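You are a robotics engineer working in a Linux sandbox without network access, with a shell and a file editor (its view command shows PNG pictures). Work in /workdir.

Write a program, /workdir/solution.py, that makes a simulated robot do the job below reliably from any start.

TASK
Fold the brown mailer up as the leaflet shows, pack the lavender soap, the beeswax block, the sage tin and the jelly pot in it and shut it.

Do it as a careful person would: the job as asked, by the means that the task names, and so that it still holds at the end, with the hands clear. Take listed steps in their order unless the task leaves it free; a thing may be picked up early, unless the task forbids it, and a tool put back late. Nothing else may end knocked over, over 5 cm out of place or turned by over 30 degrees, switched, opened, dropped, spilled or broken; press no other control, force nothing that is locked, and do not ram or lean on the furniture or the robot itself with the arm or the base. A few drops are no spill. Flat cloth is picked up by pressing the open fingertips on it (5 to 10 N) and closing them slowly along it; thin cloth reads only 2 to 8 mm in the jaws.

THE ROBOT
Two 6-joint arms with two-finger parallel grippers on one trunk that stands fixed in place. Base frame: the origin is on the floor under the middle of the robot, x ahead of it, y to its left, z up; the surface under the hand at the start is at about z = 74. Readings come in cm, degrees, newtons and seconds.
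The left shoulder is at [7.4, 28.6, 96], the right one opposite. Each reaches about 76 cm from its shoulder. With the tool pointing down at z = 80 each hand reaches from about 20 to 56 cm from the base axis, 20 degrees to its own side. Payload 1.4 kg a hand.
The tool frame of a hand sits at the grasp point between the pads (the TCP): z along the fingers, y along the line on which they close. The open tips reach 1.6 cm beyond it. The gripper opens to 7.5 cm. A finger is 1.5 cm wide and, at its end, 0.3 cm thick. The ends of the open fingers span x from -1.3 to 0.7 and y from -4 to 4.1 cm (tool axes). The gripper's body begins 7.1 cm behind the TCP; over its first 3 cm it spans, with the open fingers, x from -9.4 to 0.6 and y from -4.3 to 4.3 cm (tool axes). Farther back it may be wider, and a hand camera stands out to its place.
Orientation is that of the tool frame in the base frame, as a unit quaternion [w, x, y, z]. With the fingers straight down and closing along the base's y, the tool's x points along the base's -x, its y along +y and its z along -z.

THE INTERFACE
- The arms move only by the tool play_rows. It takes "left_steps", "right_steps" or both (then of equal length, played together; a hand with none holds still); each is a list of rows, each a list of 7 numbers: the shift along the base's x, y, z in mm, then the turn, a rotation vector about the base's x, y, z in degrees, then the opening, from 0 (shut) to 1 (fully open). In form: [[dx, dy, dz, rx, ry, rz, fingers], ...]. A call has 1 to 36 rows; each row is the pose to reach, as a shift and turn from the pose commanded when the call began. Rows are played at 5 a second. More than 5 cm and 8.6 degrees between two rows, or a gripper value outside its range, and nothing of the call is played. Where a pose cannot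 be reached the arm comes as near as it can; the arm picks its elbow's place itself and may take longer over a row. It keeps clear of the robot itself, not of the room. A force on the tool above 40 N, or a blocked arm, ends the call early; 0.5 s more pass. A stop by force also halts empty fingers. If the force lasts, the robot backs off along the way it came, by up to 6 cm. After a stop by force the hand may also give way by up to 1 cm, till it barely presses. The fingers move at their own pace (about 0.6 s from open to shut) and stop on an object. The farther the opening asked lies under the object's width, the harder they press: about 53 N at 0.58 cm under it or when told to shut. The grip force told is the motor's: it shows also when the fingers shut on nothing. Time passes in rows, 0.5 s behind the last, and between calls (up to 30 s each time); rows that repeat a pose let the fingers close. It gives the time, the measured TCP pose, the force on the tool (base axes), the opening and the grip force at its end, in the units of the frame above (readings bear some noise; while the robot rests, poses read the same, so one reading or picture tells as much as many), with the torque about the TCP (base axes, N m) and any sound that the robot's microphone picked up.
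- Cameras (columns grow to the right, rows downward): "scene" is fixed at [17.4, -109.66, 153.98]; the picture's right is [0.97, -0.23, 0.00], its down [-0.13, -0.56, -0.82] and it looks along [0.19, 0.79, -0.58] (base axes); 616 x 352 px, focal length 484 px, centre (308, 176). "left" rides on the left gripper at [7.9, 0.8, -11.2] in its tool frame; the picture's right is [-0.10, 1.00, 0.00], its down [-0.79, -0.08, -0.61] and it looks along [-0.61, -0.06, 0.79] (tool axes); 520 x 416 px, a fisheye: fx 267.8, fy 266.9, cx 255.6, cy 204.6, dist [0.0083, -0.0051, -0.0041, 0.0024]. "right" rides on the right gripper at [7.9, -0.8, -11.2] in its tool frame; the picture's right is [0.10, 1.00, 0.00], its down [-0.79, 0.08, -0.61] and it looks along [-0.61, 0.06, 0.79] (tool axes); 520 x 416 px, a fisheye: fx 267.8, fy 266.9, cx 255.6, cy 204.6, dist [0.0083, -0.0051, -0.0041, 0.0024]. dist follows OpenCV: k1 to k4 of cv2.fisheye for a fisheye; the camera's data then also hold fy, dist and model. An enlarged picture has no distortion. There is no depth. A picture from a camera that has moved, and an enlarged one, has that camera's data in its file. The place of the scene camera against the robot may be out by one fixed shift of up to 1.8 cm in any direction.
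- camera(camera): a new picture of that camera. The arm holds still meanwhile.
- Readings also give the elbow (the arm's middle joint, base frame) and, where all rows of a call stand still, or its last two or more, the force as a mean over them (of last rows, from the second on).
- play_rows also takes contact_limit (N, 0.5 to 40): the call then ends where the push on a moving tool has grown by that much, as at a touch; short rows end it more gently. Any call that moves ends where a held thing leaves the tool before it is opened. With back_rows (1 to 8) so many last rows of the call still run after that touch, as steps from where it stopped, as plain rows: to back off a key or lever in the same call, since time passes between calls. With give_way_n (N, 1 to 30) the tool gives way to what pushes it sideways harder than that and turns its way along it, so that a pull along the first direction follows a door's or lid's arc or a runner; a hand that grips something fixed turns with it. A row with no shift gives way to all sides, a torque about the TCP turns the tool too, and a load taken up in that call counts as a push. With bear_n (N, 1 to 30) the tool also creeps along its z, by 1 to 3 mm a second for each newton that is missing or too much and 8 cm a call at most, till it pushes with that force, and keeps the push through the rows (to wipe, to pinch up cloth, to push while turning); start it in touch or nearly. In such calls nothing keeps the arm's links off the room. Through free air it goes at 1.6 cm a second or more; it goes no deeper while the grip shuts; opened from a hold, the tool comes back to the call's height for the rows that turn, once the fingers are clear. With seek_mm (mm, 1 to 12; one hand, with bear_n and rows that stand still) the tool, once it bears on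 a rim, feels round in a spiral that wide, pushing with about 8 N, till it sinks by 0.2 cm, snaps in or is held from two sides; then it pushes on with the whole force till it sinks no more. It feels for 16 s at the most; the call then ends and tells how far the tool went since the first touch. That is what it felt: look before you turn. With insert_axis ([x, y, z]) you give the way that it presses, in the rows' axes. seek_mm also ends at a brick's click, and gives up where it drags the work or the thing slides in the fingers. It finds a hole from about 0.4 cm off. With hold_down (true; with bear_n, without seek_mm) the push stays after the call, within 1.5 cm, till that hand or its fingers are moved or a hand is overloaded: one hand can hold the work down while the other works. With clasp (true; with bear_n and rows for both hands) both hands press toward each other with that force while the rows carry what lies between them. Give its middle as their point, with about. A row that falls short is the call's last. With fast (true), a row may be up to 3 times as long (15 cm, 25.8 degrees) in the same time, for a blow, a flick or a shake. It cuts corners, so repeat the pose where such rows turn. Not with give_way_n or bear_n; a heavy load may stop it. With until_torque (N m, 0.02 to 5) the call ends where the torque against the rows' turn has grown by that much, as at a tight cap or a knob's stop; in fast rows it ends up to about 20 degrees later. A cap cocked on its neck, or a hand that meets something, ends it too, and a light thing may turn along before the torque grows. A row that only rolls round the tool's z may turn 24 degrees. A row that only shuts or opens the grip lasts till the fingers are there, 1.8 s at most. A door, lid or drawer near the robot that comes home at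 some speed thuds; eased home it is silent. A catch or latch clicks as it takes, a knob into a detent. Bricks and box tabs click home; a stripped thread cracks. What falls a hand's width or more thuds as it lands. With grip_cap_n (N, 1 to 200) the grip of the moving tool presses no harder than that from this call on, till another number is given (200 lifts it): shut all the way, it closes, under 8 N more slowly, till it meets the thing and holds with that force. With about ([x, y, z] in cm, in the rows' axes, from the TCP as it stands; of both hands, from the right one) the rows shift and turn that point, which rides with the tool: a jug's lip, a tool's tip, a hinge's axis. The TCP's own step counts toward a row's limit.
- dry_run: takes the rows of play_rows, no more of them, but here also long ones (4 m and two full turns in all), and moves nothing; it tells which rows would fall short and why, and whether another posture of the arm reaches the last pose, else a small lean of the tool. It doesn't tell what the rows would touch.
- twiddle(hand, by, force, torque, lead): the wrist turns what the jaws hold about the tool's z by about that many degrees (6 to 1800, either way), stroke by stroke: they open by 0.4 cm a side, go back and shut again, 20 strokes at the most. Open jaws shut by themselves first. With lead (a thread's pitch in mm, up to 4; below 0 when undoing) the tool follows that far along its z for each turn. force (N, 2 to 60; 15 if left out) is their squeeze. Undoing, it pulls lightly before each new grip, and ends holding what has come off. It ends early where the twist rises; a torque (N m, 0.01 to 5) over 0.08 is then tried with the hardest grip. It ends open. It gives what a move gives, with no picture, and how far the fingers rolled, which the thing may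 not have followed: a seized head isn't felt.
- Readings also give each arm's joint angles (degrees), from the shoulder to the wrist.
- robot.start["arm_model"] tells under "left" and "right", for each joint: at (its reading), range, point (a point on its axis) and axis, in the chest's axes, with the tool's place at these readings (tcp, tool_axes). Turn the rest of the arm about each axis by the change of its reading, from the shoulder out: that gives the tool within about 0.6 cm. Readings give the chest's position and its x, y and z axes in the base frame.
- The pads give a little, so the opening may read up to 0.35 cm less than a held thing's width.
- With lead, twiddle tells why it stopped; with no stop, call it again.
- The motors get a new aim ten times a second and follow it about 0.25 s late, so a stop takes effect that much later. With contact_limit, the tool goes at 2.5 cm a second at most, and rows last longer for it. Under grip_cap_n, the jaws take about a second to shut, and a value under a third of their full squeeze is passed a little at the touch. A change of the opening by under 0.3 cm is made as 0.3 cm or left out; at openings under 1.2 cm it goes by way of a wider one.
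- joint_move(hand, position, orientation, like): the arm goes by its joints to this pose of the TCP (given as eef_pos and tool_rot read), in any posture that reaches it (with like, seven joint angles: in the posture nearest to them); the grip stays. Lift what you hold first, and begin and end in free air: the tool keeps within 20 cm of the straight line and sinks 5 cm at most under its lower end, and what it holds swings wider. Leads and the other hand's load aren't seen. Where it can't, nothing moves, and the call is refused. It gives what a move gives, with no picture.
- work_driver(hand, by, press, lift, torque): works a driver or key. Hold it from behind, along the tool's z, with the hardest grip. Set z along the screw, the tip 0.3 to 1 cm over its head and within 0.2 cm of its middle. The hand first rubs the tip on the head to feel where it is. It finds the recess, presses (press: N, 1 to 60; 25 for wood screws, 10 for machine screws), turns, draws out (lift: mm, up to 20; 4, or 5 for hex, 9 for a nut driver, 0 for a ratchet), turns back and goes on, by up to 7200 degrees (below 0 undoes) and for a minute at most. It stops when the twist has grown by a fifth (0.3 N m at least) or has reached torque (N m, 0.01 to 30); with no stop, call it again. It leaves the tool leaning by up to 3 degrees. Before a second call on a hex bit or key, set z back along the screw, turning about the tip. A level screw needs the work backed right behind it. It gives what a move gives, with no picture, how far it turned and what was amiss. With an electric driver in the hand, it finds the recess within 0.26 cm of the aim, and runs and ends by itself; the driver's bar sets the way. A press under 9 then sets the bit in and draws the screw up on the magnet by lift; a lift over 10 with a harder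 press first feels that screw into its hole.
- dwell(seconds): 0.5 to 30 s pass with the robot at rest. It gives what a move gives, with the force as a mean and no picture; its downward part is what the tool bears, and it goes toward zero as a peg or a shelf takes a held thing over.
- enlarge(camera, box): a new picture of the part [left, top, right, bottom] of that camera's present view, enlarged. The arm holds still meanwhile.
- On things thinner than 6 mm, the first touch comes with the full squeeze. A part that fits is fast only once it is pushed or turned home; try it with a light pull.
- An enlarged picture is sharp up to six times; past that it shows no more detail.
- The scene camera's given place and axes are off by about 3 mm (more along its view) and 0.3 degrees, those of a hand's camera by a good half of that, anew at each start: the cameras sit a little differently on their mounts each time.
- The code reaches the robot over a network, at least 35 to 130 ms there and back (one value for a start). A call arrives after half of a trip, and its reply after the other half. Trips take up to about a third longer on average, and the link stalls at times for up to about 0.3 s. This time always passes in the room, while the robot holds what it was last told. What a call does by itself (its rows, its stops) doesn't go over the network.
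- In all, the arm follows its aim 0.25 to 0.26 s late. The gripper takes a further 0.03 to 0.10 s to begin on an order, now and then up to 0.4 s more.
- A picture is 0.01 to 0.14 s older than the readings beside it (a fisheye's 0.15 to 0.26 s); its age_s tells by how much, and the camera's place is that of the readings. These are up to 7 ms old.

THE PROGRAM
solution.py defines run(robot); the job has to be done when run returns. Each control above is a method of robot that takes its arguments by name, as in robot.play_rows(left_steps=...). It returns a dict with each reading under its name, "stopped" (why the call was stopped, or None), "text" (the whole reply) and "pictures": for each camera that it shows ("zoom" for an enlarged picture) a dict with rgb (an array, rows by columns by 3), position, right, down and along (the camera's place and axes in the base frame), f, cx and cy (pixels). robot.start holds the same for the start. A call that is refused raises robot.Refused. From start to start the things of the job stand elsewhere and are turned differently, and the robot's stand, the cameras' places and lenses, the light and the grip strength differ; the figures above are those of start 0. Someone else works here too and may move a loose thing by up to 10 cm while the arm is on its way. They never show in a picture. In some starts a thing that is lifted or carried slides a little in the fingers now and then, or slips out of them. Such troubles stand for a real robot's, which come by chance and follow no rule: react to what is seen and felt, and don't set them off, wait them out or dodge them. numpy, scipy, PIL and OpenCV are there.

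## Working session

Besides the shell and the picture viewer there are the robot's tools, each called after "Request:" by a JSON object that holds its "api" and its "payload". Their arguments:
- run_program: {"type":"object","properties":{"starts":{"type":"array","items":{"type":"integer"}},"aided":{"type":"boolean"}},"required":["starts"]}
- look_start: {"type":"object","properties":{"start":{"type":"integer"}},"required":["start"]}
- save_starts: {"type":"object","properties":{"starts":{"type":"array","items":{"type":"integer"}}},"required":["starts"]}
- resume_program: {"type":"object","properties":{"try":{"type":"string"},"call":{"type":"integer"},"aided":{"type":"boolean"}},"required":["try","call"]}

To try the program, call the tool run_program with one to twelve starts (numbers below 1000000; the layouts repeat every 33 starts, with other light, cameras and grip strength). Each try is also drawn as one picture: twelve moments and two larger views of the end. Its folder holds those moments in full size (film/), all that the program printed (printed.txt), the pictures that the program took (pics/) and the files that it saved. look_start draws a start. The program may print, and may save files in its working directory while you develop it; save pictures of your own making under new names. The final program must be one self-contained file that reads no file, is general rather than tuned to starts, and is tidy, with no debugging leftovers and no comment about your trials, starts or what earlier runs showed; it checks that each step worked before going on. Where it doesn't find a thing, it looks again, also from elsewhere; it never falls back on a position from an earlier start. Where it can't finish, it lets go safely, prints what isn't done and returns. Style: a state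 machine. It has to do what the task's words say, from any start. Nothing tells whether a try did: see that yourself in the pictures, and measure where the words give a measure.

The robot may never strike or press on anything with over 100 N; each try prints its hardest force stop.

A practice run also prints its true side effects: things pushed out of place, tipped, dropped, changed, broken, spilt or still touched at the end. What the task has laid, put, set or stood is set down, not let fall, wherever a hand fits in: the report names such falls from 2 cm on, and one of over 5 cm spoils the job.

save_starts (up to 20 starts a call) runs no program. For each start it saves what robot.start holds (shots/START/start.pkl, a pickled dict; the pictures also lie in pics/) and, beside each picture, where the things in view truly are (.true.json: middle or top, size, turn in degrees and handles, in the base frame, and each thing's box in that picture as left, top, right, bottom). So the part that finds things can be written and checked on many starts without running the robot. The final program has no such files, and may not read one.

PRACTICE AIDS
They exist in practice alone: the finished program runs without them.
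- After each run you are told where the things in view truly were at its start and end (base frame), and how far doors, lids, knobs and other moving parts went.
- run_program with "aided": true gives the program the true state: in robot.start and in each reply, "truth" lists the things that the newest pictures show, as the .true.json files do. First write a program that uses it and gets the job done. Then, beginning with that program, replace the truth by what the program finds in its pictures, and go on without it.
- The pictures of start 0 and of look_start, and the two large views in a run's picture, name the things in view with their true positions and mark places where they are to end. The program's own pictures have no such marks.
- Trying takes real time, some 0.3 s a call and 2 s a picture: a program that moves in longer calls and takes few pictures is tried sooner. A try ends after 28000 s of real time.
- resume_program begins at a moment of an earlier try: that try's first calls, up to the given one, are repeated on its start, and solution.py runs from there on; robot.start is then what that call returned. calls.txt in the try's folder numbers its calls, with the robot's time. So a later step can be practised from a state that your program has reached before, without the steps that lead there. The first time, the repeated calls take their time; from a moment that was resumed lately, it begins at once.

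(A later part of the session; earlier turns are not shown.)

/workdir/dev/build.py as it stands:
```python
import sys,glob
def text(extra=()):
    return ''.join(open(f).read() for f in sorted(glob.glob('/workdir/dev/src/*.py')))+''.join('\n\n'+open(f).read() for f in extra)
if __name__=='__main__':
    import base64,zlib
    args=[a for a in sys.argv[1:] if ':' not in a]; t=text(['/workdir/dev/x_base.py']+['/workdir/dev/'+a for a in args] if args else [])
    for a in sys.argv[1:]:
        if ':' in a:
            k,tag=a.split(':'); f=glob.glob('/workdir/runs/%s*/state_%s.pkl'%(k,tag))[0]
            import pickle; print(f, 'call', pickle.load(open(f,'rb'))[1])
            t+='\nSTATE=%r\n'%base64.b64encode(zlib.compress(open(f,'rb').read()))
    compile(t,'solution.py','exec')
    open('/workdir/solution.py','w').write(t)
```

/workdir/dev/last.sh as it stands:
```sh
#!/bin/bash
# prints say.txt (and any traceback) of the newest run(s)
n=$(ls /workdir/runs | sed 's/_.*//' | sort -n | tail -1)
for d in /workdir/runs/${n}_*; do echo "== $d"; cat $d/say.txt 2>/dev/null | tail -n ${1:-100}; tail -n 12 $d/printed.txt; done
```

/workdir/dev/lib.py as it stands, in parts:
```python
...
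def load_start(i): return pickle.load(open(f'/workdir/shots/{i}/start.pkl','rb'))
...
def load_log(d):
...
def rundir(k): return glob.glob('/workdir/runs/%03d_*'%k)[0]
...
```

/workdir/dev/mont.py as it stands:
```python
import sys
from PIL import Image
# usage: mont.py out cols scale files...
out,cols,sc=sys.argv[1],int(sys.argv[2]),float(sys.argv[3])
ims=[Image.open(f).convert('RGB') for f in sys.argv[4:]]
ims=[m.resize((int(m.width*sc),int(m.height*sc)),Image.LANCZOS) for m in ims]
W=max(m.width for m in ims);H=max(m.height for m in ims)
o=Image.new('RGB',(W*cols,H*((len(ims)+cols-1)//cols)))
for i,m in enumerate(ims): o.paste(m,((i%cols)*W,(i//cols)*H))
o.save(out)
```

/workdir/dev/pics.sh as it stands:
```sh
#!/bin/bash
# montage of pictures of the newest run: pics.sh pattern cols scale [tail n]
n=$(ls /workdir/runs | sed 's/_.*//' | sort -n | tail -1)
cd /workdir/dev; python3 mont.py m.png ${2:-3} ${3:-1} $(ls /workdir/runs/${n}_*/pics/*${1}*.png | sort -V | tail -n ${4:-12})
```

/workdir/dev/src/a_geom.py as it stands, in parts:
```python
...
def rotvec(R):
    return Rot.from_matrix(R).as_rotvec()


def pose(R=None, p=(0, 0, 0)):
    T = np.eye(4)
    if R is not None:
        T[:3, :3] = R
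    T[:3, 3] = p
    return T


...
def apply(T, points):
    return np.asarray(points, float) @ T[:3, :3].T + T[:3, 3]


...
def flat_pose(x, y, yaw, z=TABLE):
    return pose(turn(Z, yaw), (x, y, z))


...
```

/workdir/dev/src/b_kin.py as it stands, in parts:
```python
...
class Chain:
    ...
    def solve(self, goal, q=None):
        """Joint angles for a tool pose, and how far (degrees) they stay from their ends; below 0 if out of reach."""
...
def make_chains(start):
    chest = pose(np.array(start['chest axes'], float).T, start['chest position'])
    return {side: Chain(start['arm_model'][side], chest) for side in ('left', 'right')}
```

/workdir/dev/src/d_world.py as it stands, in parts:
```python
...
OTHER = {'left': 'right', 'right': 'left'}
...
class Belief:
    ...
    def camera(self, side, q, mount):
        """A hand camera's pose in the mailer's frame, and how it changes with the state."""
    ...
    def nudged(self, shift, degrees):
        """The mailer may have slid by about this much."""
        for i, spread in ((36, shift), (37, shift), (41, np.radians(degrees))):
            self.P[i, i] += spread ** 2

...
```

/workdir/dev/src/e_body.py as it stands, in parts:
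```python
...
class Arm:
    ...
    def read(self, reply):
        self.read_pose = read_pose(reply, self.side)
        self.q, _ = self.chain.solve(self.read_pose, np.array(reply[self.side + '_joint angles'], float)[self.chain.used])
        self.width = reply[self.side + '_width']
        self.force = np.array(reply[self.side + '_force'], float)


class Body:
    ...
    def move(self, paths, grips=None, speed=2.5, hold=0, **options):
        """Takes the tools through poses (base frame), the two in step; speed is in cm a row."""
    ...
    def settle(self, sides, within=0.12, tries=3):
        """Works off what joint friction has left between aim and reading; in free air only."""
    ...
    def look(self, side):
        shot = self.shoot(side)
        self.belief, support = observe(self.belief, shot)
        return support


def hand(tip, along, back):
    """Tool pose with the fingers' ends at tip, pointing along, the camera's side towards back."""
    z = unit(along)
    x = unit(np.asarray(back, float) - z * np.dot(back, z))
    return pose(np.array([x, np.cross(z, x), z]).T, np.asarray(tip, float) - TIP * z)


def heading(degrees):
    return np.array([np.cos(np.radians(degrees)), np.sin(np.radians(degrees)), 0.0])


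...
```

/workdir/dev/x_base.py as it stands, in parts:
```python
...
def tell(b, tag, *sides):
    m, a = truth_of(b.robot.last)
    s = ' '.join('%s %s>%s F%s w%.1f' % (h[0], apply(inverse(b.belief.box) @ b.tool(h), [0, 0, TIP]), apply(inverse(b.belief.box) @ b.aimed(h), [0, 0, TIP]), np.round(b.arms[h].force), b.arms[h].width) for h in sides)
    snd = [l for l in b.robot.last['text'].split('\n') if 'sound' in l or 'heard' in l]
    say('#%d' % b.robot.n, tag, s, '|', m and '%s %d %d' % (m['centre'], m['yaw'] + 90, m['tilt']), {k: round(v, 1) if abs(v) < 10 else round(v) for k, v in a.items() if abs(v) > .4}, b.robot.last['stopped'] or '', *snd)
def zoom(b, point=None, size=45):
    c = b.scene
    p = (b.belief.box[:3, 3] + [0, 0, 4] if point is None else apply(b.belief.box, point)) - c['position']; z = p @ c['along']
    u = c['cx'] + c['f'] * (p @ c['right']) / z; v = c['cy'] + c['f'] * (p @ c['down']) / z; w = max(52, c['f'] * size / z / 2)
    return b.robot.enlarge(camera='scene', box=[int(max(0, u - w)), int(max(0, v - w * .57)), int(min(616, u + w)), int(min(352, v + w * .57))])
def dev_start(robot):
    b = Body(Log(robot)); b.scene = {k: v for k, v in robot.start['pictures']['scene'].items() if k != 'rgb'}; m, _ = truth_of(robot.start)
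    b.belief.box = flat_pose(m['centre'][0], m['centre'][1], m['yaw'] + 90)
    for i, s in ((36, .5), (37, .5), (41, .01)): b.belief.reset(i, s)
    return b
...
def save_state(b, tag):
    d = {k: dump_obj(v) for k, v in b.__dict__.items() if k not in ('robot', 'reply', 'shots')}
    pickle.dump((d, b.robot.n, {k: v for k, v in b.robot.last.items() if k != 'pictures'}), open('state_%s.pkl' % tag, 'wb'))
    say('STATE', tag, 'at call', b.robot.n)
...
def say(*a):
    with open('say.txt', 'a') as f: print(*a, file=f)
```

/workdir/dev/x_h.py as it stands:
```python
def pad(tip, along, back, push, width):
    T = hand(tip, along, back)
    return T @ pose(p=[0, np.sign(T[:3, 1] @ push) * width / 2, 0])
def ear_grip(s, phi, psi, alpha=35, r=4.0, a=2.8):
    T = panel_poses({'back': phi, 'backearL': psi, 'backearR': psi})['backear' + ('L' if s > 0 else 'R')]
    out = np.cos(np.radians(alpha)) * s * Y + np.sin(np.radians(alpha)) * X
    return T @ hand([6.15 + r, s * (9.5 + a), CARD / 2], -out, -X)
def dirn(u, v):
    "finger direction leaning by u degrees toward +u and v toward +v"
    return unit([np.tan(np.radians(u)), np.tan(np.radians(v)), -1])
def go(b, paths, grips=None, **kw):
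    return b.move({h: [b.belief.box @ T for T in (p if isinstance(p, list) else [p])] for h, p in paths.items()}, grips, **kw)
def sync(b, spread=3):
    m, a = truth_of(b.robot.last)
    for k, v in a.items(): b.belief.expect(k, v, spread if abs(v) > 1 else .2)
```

View /workdir/dev/m.png

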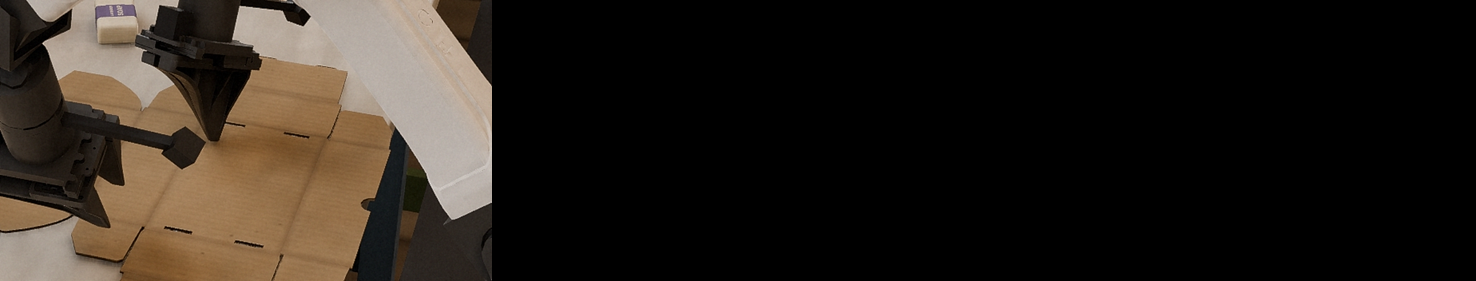

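```bash
cd /workdir/dev; cat > kin.py <<'EOF'
from lib import *
exec(open('/workdir/dev/x_h.py').read())
exec(open('/workdir/dev/src/e_body.py').read())
CH=make_chains(load_start(15))
def ik(side,T,q=None): return CH[side].solve(T,q)
def hand_points(w):
    P=[]
    for s in(1,-1):
        for z,x,t in((1.6,-.6,.3),(0,-1.9,.55),(-1,-2.8,.8),(-3,-4.7,1.5),(-4.5,-6.4,2.1),(-5.5,-9.4,2.3)):
            for xx in(x,(x+.65)/2,.65):
                for y in(w/2,min(w/2+t,4.4)): P.append((xx,s*y,z))
    P+=[(x,y,z) for x in(-9.4,-4.4,.6) for y in(-4.3,0,4.3) for z in(-6.5,-8.6)]
    P+=[(7.9+a,b,-11.2+c) for a in(-1.3,1.3) for b in(-2,2) for c in(-1.3,1.3)]
    P+=[(-4.45+2.85*np.cos(a),2.85*np.sin(a),z) for a in np.arange(8)*np.pi/4 for z in(-12,-18.5)]
    return np.array(P)
def low(T,w,skip=0):
    P=hand_points(w); P=P[P[:,2]<-.5]; return apply(T,P)[:,2].min()
EOF
cat > t7.py <<'EOF'
from kin import *
c=CH['left']; print(c.range, c.points, c.axes, c.at)
for bx,yaw in((34.4,0),(34.4,20),(30,20),(34,35),(40,35)):
  B=flat_pose(bx,0,yaw)
  for al in(0,15,25,35):
    s=''
    for phi,psi in((3,52),(30,42),(60,22),(85,2),(110,-6),(135,-15),(156,-22)):
        T=ear_grip(1,phi,psi,al); q,r=ik('left',B@T); s+=' | %4.0f j%d z%4.1f'%(r,1+np.argmin(np.minimum(q-c.range[:,0],c.range[:,1]-q)),low(T,.3))
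    print(bx,yaw,al,s)
EOF
python3 t7.py
```

```text
[[-148.  173.]
 [ -88.  118.]
 [   2.  175.]
 [ -88.   88.]
 [   2.  178.]
 [-118.  118.]] [[  6.01  30.    91.92]
 [  7.72  28.96  96.01]
 [ 13.83  25.25 121.42]
 [ 35.3   12.22 119.11]
 [ 38.69  10.16 111.72]
 [ 35.31  12.18 108.18]] [[ 0.    0.   -1.  ]
 [ 0.52  0.85  0.  ]
 [ 0.52  0.85  0.  ]
 [ 0.52  0.85  0.  ]
 [ 0.85 -0.52  0.  ]
 [ 0.    0.01  1.  ]] [31.24 15.71 93.32 70.81 89.48 30.46]
34.4 0 0  |   51 j5 z 4.0 |   44 j5 z 4.3 |   21 j4 z-2.6 |  -90 j5 z-5.2 |  -33 j4 z-4.9 |  -61 j6 z-2.3 |  -57 j6 z 1.2
34.4 0 15  |   29 j4 z 3.6 |   44 j5 z 4.7 |   26 j5 z 0.6 |   13 j5 z-1.9 |   14 j5 z-1.8 |   -8 j6 z 0.4 |  -17 j6 z 2.4
34.4 0 25  |    1 j4 z 3.1 |   46 j5 z 4.9 |   32 j5 z 2.9 |   23 j5 z 0.5 |   25 j5 z 0.6 |   10 j6 z 2.3 |   -0 j6 z 2.9
34.4 0 35  |  -90 j4 z 1.5 |   30 j4 z 5.1 |   39 j5 z 5.0 |   34 j5 z 3.1 |   34 j6 z 3.0 |   20 j6 z 4.0 |   10 j6 z 3.2
34.4 20 0  |   50 j3 z 4.0 |   23 j3 z 4.3 |  -21 j4 z-2.6 |  -39 j4 z-5.2 |  -31 j4 z-4.9 |   13 j5 z-2.3 |    5 j6 z 1.2
34.4 20 15  |   49 j5 z 3.6 |   39 j3 z 4.7 |   21 j3 z 0.6 |   20 j4 z-1.9 |   13 j4 z-1.8 |    8 j4 z 0.4 |   -7 j4 z 2.4
34.4 20 25  |   42 j4 z 3.1 |   49 j5 z 4.9 |   29 j3 z 2.9 |   24 j3 z 0.5 |   13 j3 z 0.6 |    6 j3 z 2.3 |  -15 j4 z 2.9
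34.4 20 35  |   23 j4 z 1.5 |   48 j5 z 5.1 |   39 j3 z 5.0 |   29 j3 z 3.1 |   15 j3 z 3.0 |    5 j3 z 4.0 |  -14 j4 z 3.2
30 20 0  |   38 j3 z 4.0 |   13 j3 z 4.3 |  -39 j4 z-2.6 |  -54 j4 z-5.2 |  -46 j4 z-4.9 |    2 j4 z-2.3 |    5 j3 z 1.2
30 20 15  |   49 j5 z 3.6 |   28 j3 z 4.7 |   10 j3 z 0.6 |    9 j4 z-1.9 |   -3 j4 z-1.8 |  -13 j4 z 0.4 |  -34 j4 z 2.4
30 20 25  |   46 j5 z 3.1 |   40 j3 z 4.9 |   18 j3 z 2.9 |   13 j3 z 0.5 |    3 j3 z 0.6 |  -12 j4 z 2.3 |  -41 j4 z 2.9
30 20 35  |   33 j4 z 1.5 |   48 j5 z 5.1 |   28 j3 z 5.0 |   19 j3 z 3.1 |    5 j3 z 3.0 |   -3 j3 z 4.0 |  -32 j4 z 3.2
34 35 0  |   29 j3 z 4.0 |    7 j3 z 4.3 |  -57 j4 z-2.6 |  -68 j4 z-5.2 |  -67 j4 z-4.9 |  -53 j4 z-2.3 |  -43 j4 z 1.2
34 35 15  |   44 j3 z 3.6 |   20 j3 z 4.7 |   -5 j4 z 0.6 |  -27 j4 z-1.9 |  -39 j4 z-1.8 |  -42 j4 z 0.4 |  -42 j4 z 2.4
34 35 25  |   45 j5 z 3.1 |   30 j3 z 4.9 |   10 j3 z 2.9 |    5 j3 z 0.5 |   -8 j4 z 0.6 |  -22 j4 z 2.3 |  -26 j4 z 2.9
34 35 35  |   41 j5 z 1.5 |   41 j3 z 5.1 |   19 j3 z 5.0 |   11 j3 z 3.1 |    2 j3 z 3.0 |    0 j3 z 4.0 |   -2 j4 z 3.2
40 35 0  |   44 j3 z 4.0 |   21 j3 z 4.3 |  -31 j4 z-2.6 |  -46 j4 z-5.2 |  -44 j4 z-4.9 |  -25 j4 z-2.3 |  -12 j4 z 1.2
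40 35 15  |   51 j5 z 3.6 |   34 j3 z 4.7 |   13 j4 z 0.6 |   -4 j4 z-1.9 |  -11 j4 z-1.8 |  -12 j4 z 0.4 |  -15 j4 z 2.4
40 35 25  |   45 j5 z 3.1 |   45 j3 z 4.9 |   24 j3 z 2.9 |   18 j3 z 0.5 |   11 j3 z 0.6 |    2 j4 z 2.3 |   -8 j4 z 2.9
40 35 35  |   39 j4 z 1.5 |   51 j5 z 5.1 |   34 j3 z 5.0 |   25 j3 z 3.1 |   15 j3 z 3.0 |   10 j3 z 4.0 |    4 j4 z 3.2
```

```bash
cd /workdir/dev; cat > t8.py <<'EOF'
from kin import *
c=CH['left']
# best margin at each phi over psi, for fixed alpha; separate alpha for start phase (regrip at 40)
def best(B,phi,al,psis):
    out=-99;bp=None
    for psi in psis:
        T=ear_grip(1,phi,psi,al)
        if low(T,.3)<1.0: continue
        q,r=ik('left',B@T)
        if r>out: out,bp=r,psi
    return out,bp
for bx in(28,34,40,45):
 for by in(-8,0,8):
  s=''
  for yaw in(-10,0,10,20,30):
    B=flat_pose(bx,by,yaw); res=[]
    for al in(28,35,45,55):
        m=[best(B,phi,al,ps)[0] for phi,ps in((40,(20,40)),(90,(0,)),(125,(-5,-25)),(154,(-15,-30,-45)))]
        res.append((min(m),al,int(np.argmin(m))))
    r=max(res); st=best(B,3,r[1],(45,60))[0]
    s+=' | %4.0f a%d k%d st%4.0f'%(*r,st)
  print(bx,'%3d'%by,s)
EOF
python3 t8.py
```

```text
28  -8  |   16 a45 k3 st -99 |   22 a55 k3 st -99 |   25 a55 k3 st -99 |   26 a55 k2 st -99 |   27 a55 k1 st -99
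28   0  |    8 a35 k3 st -90 |    7 a45 k3 st -99 |    7 a28 k3 st  34 |   11 a55 k2 st -99 |   11 a55 k2 st -99
28   8  |   -7 a55 k3 st -99 |   -5 a45 k3 st -99 |   -7 a45 k3 st -99 |   -5 a28 k3 st  37 |   -2 a55 k2 st -99
34  -8  |   20 a35 k3 st -90 |   22 a45 k3 st -99 |   28 a55 k0 st -99 |   34 a55 k2 st -99 |   34 a55 k2 st -99
34   0  |   11 a45 k0 st -99 |   11 a45 k3 st -99 |   15 a55 k3 st -99 |   17 a55 k3 st -99 |   19 a55 k2 st -99
34   8  |   -6 a45 k3 st -99 |    3 a55 k3 st -99 |    3 a55 k3 st -99 |    4 a35 k3 st  14 |    5 a55 k3 st -99
40  -8  |   -2 a28 k2 st -90 |   19 a35 k3 st -90 |   28 a45 k3 st -99 |   31 a55 k0 st -99 |   43 a55 k2 st -99
40   0  |    2 a35 k3 st -90 |   16 a35 k3 st -90 |   19 a45 k3 st -99 |   25 a55 k3 st -99 |   29 a55 k3 st -99
40   8  |  -22 a35 k3 st -90 |    4 a45 k0 st -99 |   12 a35 k3 st -90 |   14 a55 k3 st -99 |   14 a55 k3 st -99
45  -8  |  -90 a55 k0 st -99 |   12 a28 k2 st -90 |   20 a35 k3 st -90 |   34 a45 k3 st -99 |   40 a45 k3 st -99
45   0  |  -90 a55 k0 st -99 |   10 a35 k0 st -90 |   17 a35 k3 st -90 |   26 a45 k3 st -99 |   32 a55 k0 st -99
45   8  |  -90 a55 k0 st -99 |  -23 a28 k2 st -90 |   12 a35 k3 st -90 |   16 a45 k3 st -99 |   23 a55 k3 st -99
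```

```bash
cd /workdir/dev
cat > x_e7.py <<'EOF'
def run(robot):
    b = dev_start(robot)
    go(b, {'left': hand([-2, 12, 16], dirn(0, -10), heading(160)), 'right': hand([-2, -12, 16], dirn(0, 10), heading(200))})
    b.look('left'); b.look('right')
    for me, s, trials in (('left', 1, ((8.8, 15.2, 8, 3), (-8.8, 15.2, 0, 3), (0, 22.87, 8, 2))), ('right', -1, ((8.8, 15.2, 15, 3), (-8.8, 15.2, 8, 2), (0, 22.87, 15, 3)))):
        o = OTHER[me]
        H = lambda z: hand([0, -5 * s, z], dirn(5, 25 * s), heading(-120 * s))
        go(b, {o: H(3), me: hand([0, 18 * s, 8], dirn(0, 0), -X)}, {me: 4, o: 0}); b.settle([o]); b.look(o)
        go(b, {o: H(-3)}, speed=.7); tell(b, 'hold', o)
        for u, e, lean, over in trials:
            say('---', me, u, e, lean, over)
            L = lambda v, z: pad([u, s * v, z], dirn(0, -lean * s), -X, -Y * s, 4)
            go(b, {me: [L(e + 1.3, 7), L(e + 1.3, 2)]}); b.settle([me]); b.belief.nudged(.2, .5); b.look(me)
            go(b, {me: L(e + 1, -.35)}, speed=.5); tell(b, 'down', me)
            go(b, {me: L(e - over, -.3)}, speed=.4); tell(b, 'in', me)
            for z, dv in ((2, 0), (3, .4), (4, .9), (5, 1.8)):
                go(b, {me: L(e - over - dv * (e < 20), z)}, speed=.4); tell(b, 'up', me)
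            b.robot.camera(camera=me)
            go(b, {me: [L(e + 1.3, 4), L(e + 1.3, 7)]}); tell(b, 'off', me); sync(b)
        go(b, {o: [H(.5), H(8)]})
EOF
python3 build.py x_h.py x_e7.py
```

```text
(no output)
```

Request:
{"api": "run_program", "payload": {"starts": [15], "aided": true}}

```text
start 15: the program ran to its end; ended at 112 s after 93 calls; force stops 0; side effects: none; picture: runs/019_start15/film.png
truly, at the start (base frame, cm): brown mailer middle [34.4, 0.3, 74.1], turned -90.0 degrees; lavender soap middle [55.4, -23.8, 75.2], turned -66.0 degrees; brown mailer inside top [34.8, 0.3, 74.3], turned -90.0 degrees; beeswax block middle [42.8, 37.0, 75.0], turned -31.0 degrees; sage tin middle [64.9, 20.8, 75.2], turned 13.0 degrees; jelly pot middle [63.5, -21.9, 75.9], turned -15.0 degrees; brown mailer left outer wall middle [34.3, 13.3, 74.1], turned to 0.0 degrees (shut 90.0, open 0.0); brown mailer right outer wall middle [34.5, -12.7, 74.1], turned to 0.0 degrees (shut 90.0, open 0.0); brown mailer left wall top middle [34.3, 16.8, 74.1], turned to 0.0 degrees (shut 90.0, open 0.0); brown mailer left front ear middle [25.2, 12.5, 74.1], turned to -0.0 degrees (shut 90.0, open 0.0); brown mailer right wall top middle [34.5, -16.1, 74.1], turned to 0.0 degrees (shut 90.0, open 0.0); brown mailer right front ear middle [25.3, -12.0, 74.1], turned to -0.0 degrees (shut 90.0, open 0.0); brown mailer left inner wall middle [34.3, 20.3, 74.1], turned to 0.0 degrees (shut 90.0, open 0.0); brown mailer right inner wall middle [34.6, -19.6, 74.1], turned to 0.0 degrees (shut 90.0, open 0.0); brown mailer right back ear middle [43.7, -11.8, 74.1], turned to 0.0 degrees (shut 90.0, open 0.0); brown mailer front wall middle [25.1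, 0.3, 74.1], turned to 0.0 degrees (shut 90.0, open 0.0)
truly, at the end (base frame, cm): brown mailer middle [34.5, 0.3, 74.2], turned -90.0 degrees; lavender soap middle [55.4, -23.8, 75.2], turned -66.0 degrees; brown mailer inside top [34.9, 0.3, 74.3], turned -90.0 degrees; beeswax block middle [42.8, 37.0, 75.0], turned -31.0 degrees; sage tin middle [64.9, 20.8, 75.2], turned 13.0 degrees; jelly pot middle [63.5, -21.9, 75.9], turned -15.0 degrees; brown mailer right inner wall middle [34.7, -19.6, 74.2], turned to 0.2 degrees (shut 90.0, open 0.0); brown mailer right wall top middle [34.6, -16.1, 74.2], turned to 0.1 degrees (shut 90.0, open 0.0); brown mailer left outer wall middle [34.4, 13.3, 74.2], turned to 0.1 degrees (shut 90.0, open 0.0); brown mailer right outer wall middle [34.6, -12.7, 74.2], turned to 0.4 degrees (shut 90.0, open 0.0); brown mailer left wall top middle [34.4, 16.8, 74.2], turned to -0.1 degrees (shut 90.0, open 0.0); brown mailer front wall middle [25.2, 0.3, 74.2], turned to 0.0 degrees (shut 90.0, open 0.0); brown mailer left back ear middle [43.6, 12.4, 75.2], turned to 22.7 degrees (shut 90.0, open 0.0); brown mailer left front ear middle [25.2, 12.5, 74.2], turned to 0.0 degrees (shut 90.0, open 0.0); brown mailer back wall middle [43.8, 0.4, 74.2], turned to -0.0 degrees (shut 90.0, open 0.0); brown mailer right back ear middle [43.8, -11.6, 75.2], turned to 22.0 degrees (shut 90.0, open 0.0)
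truly, parts that move: brown mailer left outer wall turns from 90 (shut) to 0 (open) degrees: 0 at the start, 0 to 9.4 on the way, 0.1 at the end; brown mailer right outer wall turns from 90 (shut) to 0 (open) degrees: 0 at the start, 0 to 8.1 on the way, 0.4 at the end; brown mailer left wall top turns from 90 (shut) to 0 (open) degrees: 0 at the start, -0.1 to 5.6 on the way, -0.1 at the end; brown mailer left front ear turns from 90 (shut) to 0 (open) degrees: -0 at the start, -0 to -0 on the way, 0 at the end; brown mailer right wall top turns from 90 (shut) to 0 (open) degrees: 0 at the start, 0 to 10.2 on the way, 0.1 at the end; brown mailer right front ear turns from 90 (shut) to 0 (open) degrees: -0 at the start, -0 to -0 on the way, 0 at the end; brown mailer left inner wall turns from 90 (shut) to 0 (open) degrees: 0 at the start, 0 to 5 on the way, 0.1 at the end; brown mailer right inner wall turns from 90 (shut) to 0 (open) degrees: 0 at the start, 0 to 9.7 on the way, 0.2 at the end
```

```bash
cd /workdir; dev/last.sh
```

```text
== /workdir/runs/019_start15
#8 hold r [-0.  -5.1  0.4]>[-0. -5. -3.] F[ -5. -10.  30.] w0.0 | [34.4, 0.3, 74.1] 0 0 {} 
--- left 8.8 15.2 8 3
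#14 down l [ 8.8 14.2  0.2]>[ 8.8 14.2 -0.1] F[ 0. -0.  4.] w4.0 | [34.4, 0.4, 74.1] 0 0 {} 
#15 in l [ 8.9 12.6  0. ]>[ 8.8 10.3 -0. ] F[-3.  7.  2.] w4.0 | [34.4, 0.4, 74.1] 0 0 {} 
#16 up l [ 8.9 12.5  1.4]>[ 8.8 10.2  2.3] F[ 2.  4. -2.] w4.0 | [34.4, 0.4, 74.1] 0 0 {'backearL': 11} 
#17 up l [ 8.9 12.2  2.5]>[8.8 9.8 3.3] F[ 2.  4. -1.] w4.0 | [34.4, 0.4, 74.1] 0 0 {'backearL': 23} 
#18 up l [ 9.  11.6  3.6]>[8.8 9.3 4.3] F[ 0.  4. -1.] w4.0 | [34.4, 0.4, 74.1] 0 0 {'backearL': 36} 
#19 up l [ 9.  10.4  4.8]>[8.8 8.4 5.3] F[0. 2. 0.] w4.0 | [34.4, 0.4, 74.1] 0 0 {'backearL': 53} 
#21 off l [ 9.  14.6  6.9]>[ 8.8 14.5  7.3] F[-1. -0. -0.] w4.0 | [34.4, 0.4, 74.1] 0 0 {'backearL': 23} 
--- left -8.8 15.2 0 3
#27 down l [-8.7 14.6  0.6]>[-8.7 14.6  0.6] F[-1.  1.  1.] w4.0 | [34.4, 0.4, 74.1] 0 0 {} 
#28 in l [-8.8 14.5  0.5]>[-8.8 14.5  0.5] F[-0.  1.  0.] w4.0 | [34.4, 0.4, 74.1] 0 0 {} 
#29 up l [-9.  10.3  1.7]>[-8.8 10.2  2. ] F[-1.  2.  1.] w4.0 | [34.4, 0.4, 74.1] 0 0 {} 
#30 up l [-9.2 10.   2.3]>[-8.8  9.8  3. ] F[ 1.  1. -1.] w4.0 | [34.4, 0.4, 74.1] 0 0 {} 
#31 up l [-9.1  9.6  3.4]>[-8.8  9.3  4. ] F[ 1. -1. -2.] w4.0 | [34.4, 0.4, 74.1] 0 0 {} 
#32 up l [-9.   8.7  4.4]>[-8.8  8.4  5. ] F[ 1.  0. -1.] w4.0 | [34.4, 0.4, 74.1] 0 0 {} 
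#34 off l [-8.6 14.3  6.5]>[-8.8 14.5  7. ] F[-1. -0. -1.] w4.0 | [34.4, 0.4, 74.1] 0 0 {} 
--- left 0 22.87 8 2
#40 down l [-0.4 22.1 -0. ]>[-0.  21.9 -0.1] F[-1.  0.  9.] w4.0 | [34.4, 0.4, 74.1] 0 0 {} 
#41 in l [-0.1 20.6 -0.1]>[ 0.  18.9 -0. ] F[-2.  3.  5.] w4.0 | [34.5, 0.4, 74.1] 0 0 {} 
#42 up l [-0.1 20.5  1.4]>[-0.  18.9  2.3] F[ 0.  3. -1.] w4.0 | [34.5, 0.4, 74.1] 0 0 {'innerL': 1.7, 'topL': 2.0, 'outerL': 3.8, 'backearL': 23} 
#43 up l [-0.1 20.3  2.4]>[-0.  18.9  3.3] F[ 1.  3. -2.] w4.0 | [34.5, 0.4, 74.1] 0 0 {'innerL': 3.4, 'topL': 3.8, 'outerL': 6.3, 'backearL': 23} 
#44 up l [-0.1 20.1  3.5]>[ 0.  18.9  4.3] F[ 1.  2. -1.] w4.0 | [34.5, 0.4, 74.1] 0 0 {'innerL': 5.0, 'topL': 5.6, 'outerL': 9.4, 'backearL': 23} 
#45 up l [-0.3 19.3  4.6]>[ 0.  18.9  5.3] F[ 0.  0. -1.] w4.0 | [34.5, 0.5, 74.1] 0 0 {'backearL': 23} 
#47 off l [ 0.2 22.2  6.9]>[ 0.  22.2  7.3] F[ 0. -1. -2.] w4.0 | [34.5, 0.5, 74.1] 0 0 {} 
#54 hold l [-0.4  5.4 -0.1]>[-0.1  5.  -3. ] F[-4. 10. 33.] w0.0 | [34.5, 0.5, 74.1] 0 0 {'backearL': 23} 
--- right 8.8 15.2 15 3
#60 down r [  8.7 -14.3   0.6]>[  8.9 -14.3   0.2] F[-1. -1.  4.] w4.0 | [34.5, 0.4, 74.1] 0 0 {'backearL': 23} 
#61 in r [  8.8 -12.8   0.5]>[  8.9 -10.3   0.2] F[-1. -6.  4.] w4.0 | [34.5, 0.4, 74.1] 0 0 {'backearL': 23} 
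#62 up r [  8.9 -12.8   1.5]>[  8.8 -10.3   2.5] F[ 1. -4. -2.] w4.0 | [34.5, 0.4, 74.1] 0 0 {'backearR': 7.3, 'backearL': 23} 
#63 up r [  8.9 -12.6   2.5]>[ 8.8 -9.9  3.5] F[ 1. -5. -2.] w4.0 | [34.5, 0.4, 74.1] 0 0 {'backearR': 18, 'backearL': 23} 
#64 up r [  9.  -11.9   3.9]>[ 8.8 -9.4  4.5] F[ 1. -4.  0.] w4.0 | [34.5, 0.4, 74.1] 0 0 {'backearR': 33, 'backearL': 23} 
#65 up r [  9.  -10.8   5.2]>[ 8.8 -8.5  5.5] F[ 0. -4.  1.] w4.0 | [34.5, 0.4, 74.1] 0 0 {'backearR': 52, 'backearL': 23} 
#67 off r [  8.9 -14.8   7.1]>[  8.8 -14.6   7.5] F[ 1.  0. -0.] w4.0 | [34.5, 0.4, 74.1] 0 0 {'backearR': 22, 'backearL': 23} 
--- right -8.8 15.2 8 2
#72 down r [ -8.9 -14.7   0.7]>[ -8.9 -14.7   0.7] F[-0. -1.  2.] w4.0 | [34.5, 0.4, 74.1] 0 0 {'backearL': 23} 
#73 in r [ -9.1 -14.6   0.5]>[ -9.1 -14.6   0.5] F[ 0. -2.  3.] w4.0 | [34.5, 0.4, 74.1] 0 0 {'backearL': 23} 
#74 up r [ -9.  -11.2   1.8]>[ -8.8 -11.2   2.3] F[ 1. -1. -2.] w4.0 | [34.5, 0.4, 74.1] 0 0 {'backearL': 23} 
#75 up r [ -8.9 -10.6   2.8]>[ -8.8 -10.8   3.3] F[ 0. -1. -1.] w4.0 | [34.5, 0.4, 74.1] 0 0 {'backearL': 23} 
#76 up r [ -9.  -10.2   3.8]>[ -8.8 -10.3   4.3] F[ 0. -1. -1.] w4.0 | [34.5, 0.4, 74.1] 0 0 {'backearL': 23} 
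#77 up r [-9.  -9.2  4.8]>[-8.8 -9.4  5.3] F[ 1.  0. -1.] w4.0 | [34.5, 0.4, 74.1] 0 0 {'backearL': 23} 
#79 off r [ -8.8 -13.9   7. ]>[ -8.8 -14.5   7.3] F[ 0.  0. -0.] w4.0 | [34.5, 0.4, 74.1] 0 0 {'backearL': 23} 
--- right 0 22.87 15 3
#85 down r [ -0.3 -21.6   0.6]>[ -0.  -21.9   0.2] F[ 0. -1.  8.] w4.0 | [34.5, 0.4, 74.1] 0 0 {'backearL': 23} 
#86 in r [ -0.3 -21.2   0.3]>[  0.  -18.    0.2] F[ -3. -10.  11.] w4.1 | [34.5, 0.4, 74.1] 0 0 {'backearL': 23} 
#87 up r [ -0.2 -20.5   1.5]>[ -0.  -17.9   2.5] F[ 1. -6. -2.] w4.0 | [34.5, 0.3, 74.1] 0 0 {'innerR': 1.4, 'topR': 1.7, 'outerR': 2.3, 'backearL': 23} 
#88 up r [ -0.2 -20.4   2.4]>[ -0.  -17.9   3.5] F[ 1. -5. -1.] w4.0 | [34.5, 0.3, 74.1] 0 0 {'innerR': 4.5, 'topR': 4.8, 'outerR': 3.6, 'backearL': 23} 
#89 up r [ -0.2 -20.2   3.5]>[ -0.  -17.9   4.5] F[ 0. -6. -2.] w4.0 | [34.5, 0.3, 74.1] 0 0 {'innerR': 7.4, 'topR': 7.9, 'outerR': 5.5, 'backearL': 23} 
#90 up r [ -0.2 -19.9   4.6]>[ -0.  -17.9   5.5] F[ 0. -4. -1.] w4.0 | [34.5, 0.3, 74.1] 0 0 {'innerR': 9.6, 'topR': 10, 'outerR': 8.1, 'backearL': 23, 'backearR': 22} 
#92 off r [  0.1 -21.8   7.2]>[ -0.  -22.3   7.5] F[-0.  0. -1.] w4.0 | [34.5, 0.3, 74.1] 0 0 {'backearL': 23} 
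```

```bash
cd /workdir/dev; cat > txt.py <<'EOF'
from lib import *
d=rundir(int(sys.argv[1])); L={e['n']:e for e in load_log(d)}
for n in sys.argv[2:]: print(n, L[int(n)]['r']['text'][:420].replace('\n',' | '),'\n')
EOF
python3 txt.py 19 27 28 72
```

```text
27 time: 30.4 | left_eef_pos: [25.19, 13.45, 76.35] | left_tool_rot: [0.025, -0.004, 0.999, -0.031] | left_force: [-0.6, 1.2, 1.3] | left_ft_torque: [0.02, 0.06, -0.03] | left_width: 4.0 | left_grip_force: 0.0 | left_joint angles: [34.2, 21.5, 0.0, 135.0, 19.2, 88.6, 34.7] | left_elbow: [15.6, 23.38, 120.6] | left hand out of reach, approached as far as the arm can: row 4 (row 4: the arm would meet the robot's body; short by 0.6 cm and 1 

28 time: 31.1 | left_eef_pos: [25.09, 13.33, 76.27] | left_tool_rot: [0.025, -0.004, 0.999, -0.031] | left_force: [-0.3, 1.3, 0.3] | left_ft_torque: [-0.01, 0.0, -0.03] | left_width: 4.0 | left_grip_force: 0.0 | left_joint angles: [34.5, 21.7, 0.0, 135.0, 19.0, 88.6, 35.0] | left_elbow: [15.71, 23.31, 120.5] | left hand out of reach, approached as far as the arm can: row 1 (row 1: the arm would meet the robot's body; short by 0.5 cm and  

72 time: 85.3 | left_eef_pos: [33.19, 5.15, 75.98] | left_tool_rot: [0.161, 0.451, 0.857, -0.189] | left_force: [-4.5, 10.9, 31.9] | left_ft_torque: [0.33, 0.25, -0.01] | left_width: 0.0 | left_grip_force: 38.8 | left_joint angles: [35.9, 30.6, 0.0, 123.4, 3.7, 71.3, -15.9] | left_elbow: [18.51, 20.9, 118.69] | right_eef_pos: [25.46, -13.53, 76.14] | right_tool_rot: [0.013, 0.002, 0.996, 0.085] | right_force: [-0.5, -1.0, 1.8] | right_ft_torqu 
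```

```bash
cd /workdir/dev; cat > x_e8.py <<'EOF'
def rows_to(b, side, Ts):
    c = b.arms[side].command
    return [[*(10 * (T[:3, 3] - c[:3, 3])).tolist(), *np.degrees(rotvec(T[:3, :3] @ c[:3, :3].T)).tolist(), 0.5] for T in Ts]
def run(robot):
    b = dev_start(robot)
    b.move({'right': hand([35, -38, 90], dirn(0, 0), -X), 'left': hand([36, 10, 90], dirn(0, 0), -X)}, {'left': 3.75})
    out = []
    for y, z, du, dv, hd in ((10, 74, 0, 0, 180), (10, 78, 0, 0, 180), (10, 82, 0, 0, 180), (10, 86, 0, 0, 180), (10, 70, 0, 0, 180), (10, 66, 0, 0, 180), (0, 74, 0, 0, 180), (20, 74, 0, 0, 180), (32, 74, 0, 0, 180), (42, 74, 0, 0, 180),
                             (5, 74, 0, 0, 90), (5, 74, 12, 0, 90), (5, 74, 30, 0, 90), (5, 74, 45, 0, 90), (5, 74, 30, 0, 180), (5, 74, 45, 0, 180), (5, 74, 12, -20, 90), (0, 74, 12, 0, 60), (20, 74, 12, 0, 90)):
        Ts = [hand([x, y, z], dirn(du, dv), heading(hd)) for x in np.arange(40, 10, -1.)]
        r = b.robot.dry_run(left_steps=rows_to(b, 'left', Ts))
        say((y, z, du, dv, hd), {k: v for k, v in r.items() if k not in ('pictures', 'truth', 'text')} if not out else '', r['text'][:330]); out.append(1)
EOF
python3 build.py x_h.py x_e8.py
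```

```text
(no output)
```

Request:
{"api": "run_program", "payload": {"starts": [15], "aided": true}}

```text
start 15: the program ran to its end; ended at 4 s after 20 calls; force stops 0; side effects: none; picture: runs/020_start15/film.png
truly, at the start (base frame, cm): brown mailer middle [34.4, 0.3, 74.1], turned -90.0 degrees; lavender soap middle [55.4, -23.8, 75.2], turned -66.0 degrees; brown mailer inside top [34.8, 0.3, 74.3], turned -90.0 degrees; beeswax block middle [42.8, 37.0, 75.0], turned -31.0 degrees; sage tin middle [64.9, 20.8, 75.2], turned 13.0 degrees; jelly pot middle [63.5, -21.9, 75.9], turned -15.0 degrees; brown mailer left outer wall middle [34.3, 13.3, 74.1], turned to 0.0 degrees (shut 90.0, open 0.0); brown mailer right outer wall middle [34.5, -12.7, 74.1], turned to 0.0 degrees (shut 90.0, open 0.0); brown mailer left wall top middle [34.3, 16.8, 74.1], turned to 0.0 degrees (shut 90.0, open 0.0); brown mailer left front ear middle [25.2, 12.5, 74.1], turned to -0.0 degrees (shut 90.0, open 0.0); brown mailer right wall top middle [34.5, -16.1, 74.1], turned to 0.0 degrees (shut 90.0, open 0.0); brown mailer right front ear middle [25.3, -12.0, 74.1], turned to -0.0 degrees (shut 90.0, open 0.0); brown mailer left inner wall middle [34.3, 20.3, 74.1], turned to 0.0 degrees (shut 90.0, open 0.0); brown mailer right inner wall middle [34.6, -19.6, 74.1], turned to 0.0 degrees (shut 90.0, open 0.0); brown mailer right back ear middle [43.7, -11.8, 74.1], turned to 0.0 degrees (shut 90.0, open 0.0); brown mailer front wall middle [25.1, 0.3, 74.1], turned to 0.0 degrees (shut 90.0, open 0.0)
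truly, at the end (base frame, cm): brown mailer middle [34.4, 0.3, 74.1], turned -90.0 degrees; lavender soap middle [55.4, -23.8, 75.2], turned -66.0 degrees; brown mailer inside top [34.8, 0.3, 74.3], turned -90.0 degrees; beeswax block middle [42.8, 37.0, 75.0], turned -31.0 degrees; sage tin middle [64.9, 20.8, 75.2], turned 13.0 degrees; jelly pot middle [63.5, -21.9, 75.9], turned -15.0 degrees; brown mailer left outer wall middle [34.3, 13.3, 74.1], turned to 0.0 degrees (shut 90.0, open 0.0); brown mailer left wall top middle [34.3, 16.8, 74.1], turned to 0.0 degrees (shut 90.0, open 0.0); brown mailer left back ear middle [43.5, 12.7, 74.1], turned to 0.0 degrees (shut 90.0, open 0.0); brown mailer left inner wall middle [34.3, 20.3, 74.1], turned to 0.0 degrees (shut 90.0, open 0.0); brown mailer left front ear middle [25.2, 12.5, 74.1], turned to -0.0 degrees (shut 90.0, open 0.0); brown mailer back wall middle [43.7, 0.4, 74.1], turned to -0.0 degrees (shut 90.0, open 0.0); brown mailer front wall middle [25.1, 0.3, 74.1], turned to 0.0 degrees (shut 90.0, open 0.0); brown mailer left lid wing middle [52.9, 11.5, 74.1], turned to 0.0 degrees (shut 90.0, open 0.0); brown mailer right inner wall middle [34.6, -19.6, 74.1], turned to 0.0 degrees (shut 90.0, open 0.0); brown mailer lid middle [52.9, 0.5, 74.1], turned to -0.0 degrees (shut 90.0, open 0.0)
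truly, parts that move: brown mailer left outer wall turns from 90 (shut) to 0 (open) degrees: 0 at the start, 0 to 0 on the way, 0 at the end; brown mailer right outer wall turns from 90 (shut) to 0 (open) degrees: 0 at the start, 0 to 0 on the way, 0 at the end; brown mailer left wall top turns from 90 (shut) to 0 (open) degrees: 0 at the start, 0 to 0 on the way, 0 at the end; brown mailer left front ear turns from 90 (shut) to 0 (open) degrees: -0 at the start, -0 to -0 on the way, -0 at the end; brown mailer right wall top turns from 90 (shut) to 0 (open) degrees: 0 at the start, 0 to 0 on the way, 0 at the end; brown mailer right front ear turns from 90 (shut) to 0 (open) degrees: -0 at the start, -0 to -0 on the way, -0 at the end; brown mailer left inner wall turns from 90 (shut) to 0 (open) degrees: 0 at the start, 0 to 0 on the way, 0 at the end; brown mailer right inner wall turns from 90 (shut) to 0 (open) degrees: 0 at the start, 0 to 0 on the way, 0 at the end
```

```bash
cd /workdir; dev/last.sh
```

```text
== /workdir/runs/020_start15
(10, 74, 0, 0, 180) {'stopped': None, 'left hand would fall short': "row 25, 26, 27, 28, 29, 30 (row 25: the arm would meet the robot's body; short by 1.0 cm and 0.0 degrees; no clear posture reaches the last pose from here)"} left hand would fall short: row 25, 26, 27, 28, 29, 30 (row 25: the arm would meet the robot's body; short by 1.0 cm and 0.0 degrees; no clear posture reaches the last pose from here)
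(10, 78, 0, 0, 180)  left hand would fall short: row 25, 26, 27, 28, 29, 30 (row 25: the arm would meet the robot's body; short by 1.1 cm and 0.0 degrees; no clear posture reaches the last pose from here)
(10, 82, 0, 0, 180)  left hand would fall short: row 25, 26, 27, 28, 29, 30 (row 25: the arm would meet the robot's body; short by 1.2 cm and 0.0 degrees; no clear posture reaches the last pose from here)
(10, 86, 0, 0, 180)  every row is in reach
(10, 70, 0, 0, 180)  left hand would fall short: row 15, 16, 17, 18, 19, 20, 21, 22, 23, 24, 25, 26, 27, 28, 29, 30 (row 15: the arm would meet the robot's body; short by 0.6 cm and 0.0 degrees; no clear posture reaches the last pose from here)
(10, 66, 0, 0, 180)  left hand would fall short: row 15, 16, 17, 18, 19, 20, 21, 22, 23, 24, 25, 26, 27, 28, 29, 30 (row 15: the arm would meet the robot's body; short by 0.6 cm and 0.0 degrees; no clear posture reaches the last pose from here)
(0, 74, 0, 0, 180)  left hand would fall short: row 25, 26, 27, 28, 29, 30 (row 25: the arm would meet the robot's body; short by 1.0 cm and 0.0 degrees; no clear posture reaches the last pose from here)
(20, 74, 0, 0, 180)  left hand would fall short: row 22, 23, 24, 25, 26, 27, 28, 29, 30 (row 22: the arm would meet the robot's body; short by 0.5 cm and 0.0 degrees; no clear posture reaches the last pose from here)
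(32, 74, 0, 0, 180)  left hand would fall short: row 21, 22, 23, 24, 25, 26, 27, 28, 29, 30 (row 21: the arm would meet the robot's body; short by 0.6 cm and 0.0 degrees; no clear posture reaches the last pose from here)
(42, 74, 0, 0, 180)  left hand would fall short: row 25, 26, 27, 28, 29, 30 (row 25: the arm would meet the robot's body; short by 1.0 cm and 0.0 degrees; no clear posture reaches the last pose from here)
(5, 74, 0, 0, 90)  left hand would fall short: row 21, 22, 23, 24, 25, 26, 27, 28, 29, 30 (row 21: the arm would meet the robot's body; short by 0.8 cm and 0.0 degrees; no clear posture reaches the last pose from here)
(5, 74, 12, 0, 90)  left hand would fall short: row 19, 20, 21, 22, 23, 24, 25, 26, 27, 28, 29, 30 (row 19: the arm would meet the robot's body; short by 0.7 cm and 0.0 degrees; no clear posture reaches the last pose from here)
(5, 74, 30, 0, 90)  left hand would fall short: row 15, 16, 17, 18, 19, 20, 21, 22, 23, 24, 25, 26, 27, 28, 29, 30 (row 15: the arm would meet the robot's body; short by 0.4 cm and 0.0 degrees; no clear posture reaches the last pose from here)
(5, 74, 45, 0, 90)  left hand would fall short: row 10, 11, 12, 13, 14, 15, 16, 17, 18, 19, 20, 21, 22, 23, 24, 25, 26, 27, 28, 29, 30 (row 10: the arm would meet the robot's body; short by 1.2 cm and 0.0 degrees; no clear posture reaches the last pose from here)
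(5, 74, 30, 0, 180)  left hand would fall short: row 10, 11, 12, 13, 14, 15, 16, 17, 18, 19, 20, 21, 22, 23, 24, 25, 26, 27, 28, 29, 30 (row 10: the arm would meet the robot's body; short by 1.2 cm and 0.0 degrees; no clear posture reaches the last pose from here)
(5, 74, 45, 0, 180)  left hand would fall short: row 10, 11, 12, 13, 14, 15, 16, 17, 18, 19, 20, 21, 22, 23, 24, 25, 26, 27, 28, 29, 30 (row 10: the arm would meet the robot's body; short by 0.5 cm and 0.0 degrees; no clear posture reaches the last pose from here)
(5, 74, 12, -20, 90)  left hand would fall short: row 19, 20, 21, 22, 23, 24, 25, 26, 27, 28, 29, 30 (row 19: the arm would meet the robot's body; short by 1.1 cm and 0.0 degrees; no clear posture reaches the last pose from here)
(0, 74, 12, 0, 60)  left hand would fall short: row 15, 16, 17, 18, 19, 20, 21, 22, 23, 24, 25, 26, 27, 28, 29, 30 (row 15: the arm would meet the robot's body; short by 0.4 cm and 0.0 degrees; no clear posture reaches the last pose from here)
(20, 74, 12, 0, 90)  left hand would fall short: row 19, 20, 21, 22, 23, 24, 25, 26, 27, 28, 29, 30 (row 19: the arm would meet the robot's body; short by 0.7 cm and 0.0 degrees; no clear posture reaches the last pose from here)
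```

```bash
cd /workdir/dev
cat > x_e6.py <<'EOF'
def run(robot):
    b = dev_start(robot)
    go(b, {'left': hand([-2, 12, 16], dirn(0, -10), heading(160)), 'right': hand([-2, -12, 16], dirn(0, 10), heading(200))})
    b.look('left'); b.look('right')
    H = lambda z: hand([2, -5, z], dirn(5, 25), heading(-120))
    L = lambda v, z, lean=10: pad([8.8, v, z], dirn(0, -lean), -X, -Y, 4)
    go(b, {'left': L(16.5, 2), 'right': H(3)}, {'left': 4, 'right': 0}); b.settle(['left', 'right']); b.look('right'); b.look('left')
    go(b, {'right': H(-2.5)}, speed=.7); tell(b, 'hold', 'right')
    go(b, {'left': L(16.2, -.35)}, speed=.5); tell(b, 'down', 'left')
    go(b, {'left': [L(12.2, -.3), L(12.2, -.3), L(12.2, 2), L(11.8, 3), L(11.3, 4), L(10.6, 4.8)]}, speed=.4); tell(b, 'lifted', 'left')
    go(b, {'left': [L(16.5, 4.5), L(16.7, 1.0, 40)]}, speed=1); tell(b, 'off', 'left'); sync(b); b.look('left')
    go(b, {'left': [L(13.3, 1.0, 40), ear_grip(1, 2, 50, 10)]}, {'left': [4, 2.0]}, speed=.6); tell(b, 'round', 'left'); b.robot.camera(camera='left')
    go(b, {'left': ear_grip(1, 2, 50, 10)}, {'left': 0}, hold=6, grip_cap_n=6); tell(b, 'shut', 'left'); zoom(b)
    for p in ((20, 46, 20), (45, 35, 40)):
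        go(b, {'left': ear_grip(1, *p)}, speed=1); tell(b, 'turn %s' % (p,), 'left')
    go(b, {'left': ear_grip(1, *p)}, hold=3, grip_cap_n=30); tell(b, 'firm', 'left'); zoom(b)
    go(b, {'right': [H(0.5), H(4), hand([-2, -26, 14], dirn(0, 15), heading(200))]}); tell(b, 'free', 'left')
    save_state(b, 'a')
    path = [(45, 35), (65, 18), (85, 2), (110, -10), (135, -20), (156, -30)]
    for (p0, s0), (p1, s1) in zip(path, path[1:]):
        go(b, {'left': [ear_grip(1, p0 + (p1 - p0) * t, s0 + (s1 - s0) * t, 40) for t in (.33, .66, 1)]}, speed=1.5); zoom(b); tell(b, 'turn %d %d' % (p1, s1), 'left')
    go(b, {'left': [ear_grip(1, p, s, 40) for p, s in ((145, -25), (135, -20), (122, -15), (110, -10), (100, -4), (90, 0))]}, speed=1.5); tell(b, 'back', 'left')
    go(b, {'left': ear_grip(1, 90, 0, 40)}, {'left': 3}, hold=3); tell(b, 'open', 'left')
    go(b, {'left': ear_grip(1, 90, 0, 40) @ pose(p=[0, 0, -7])}); zoom(b); tell(b, 'away', 'left')
    save_state(b, 'b')
EOF
python3 build.py x_h.py x_e6.py
```

```text
(no output)
```

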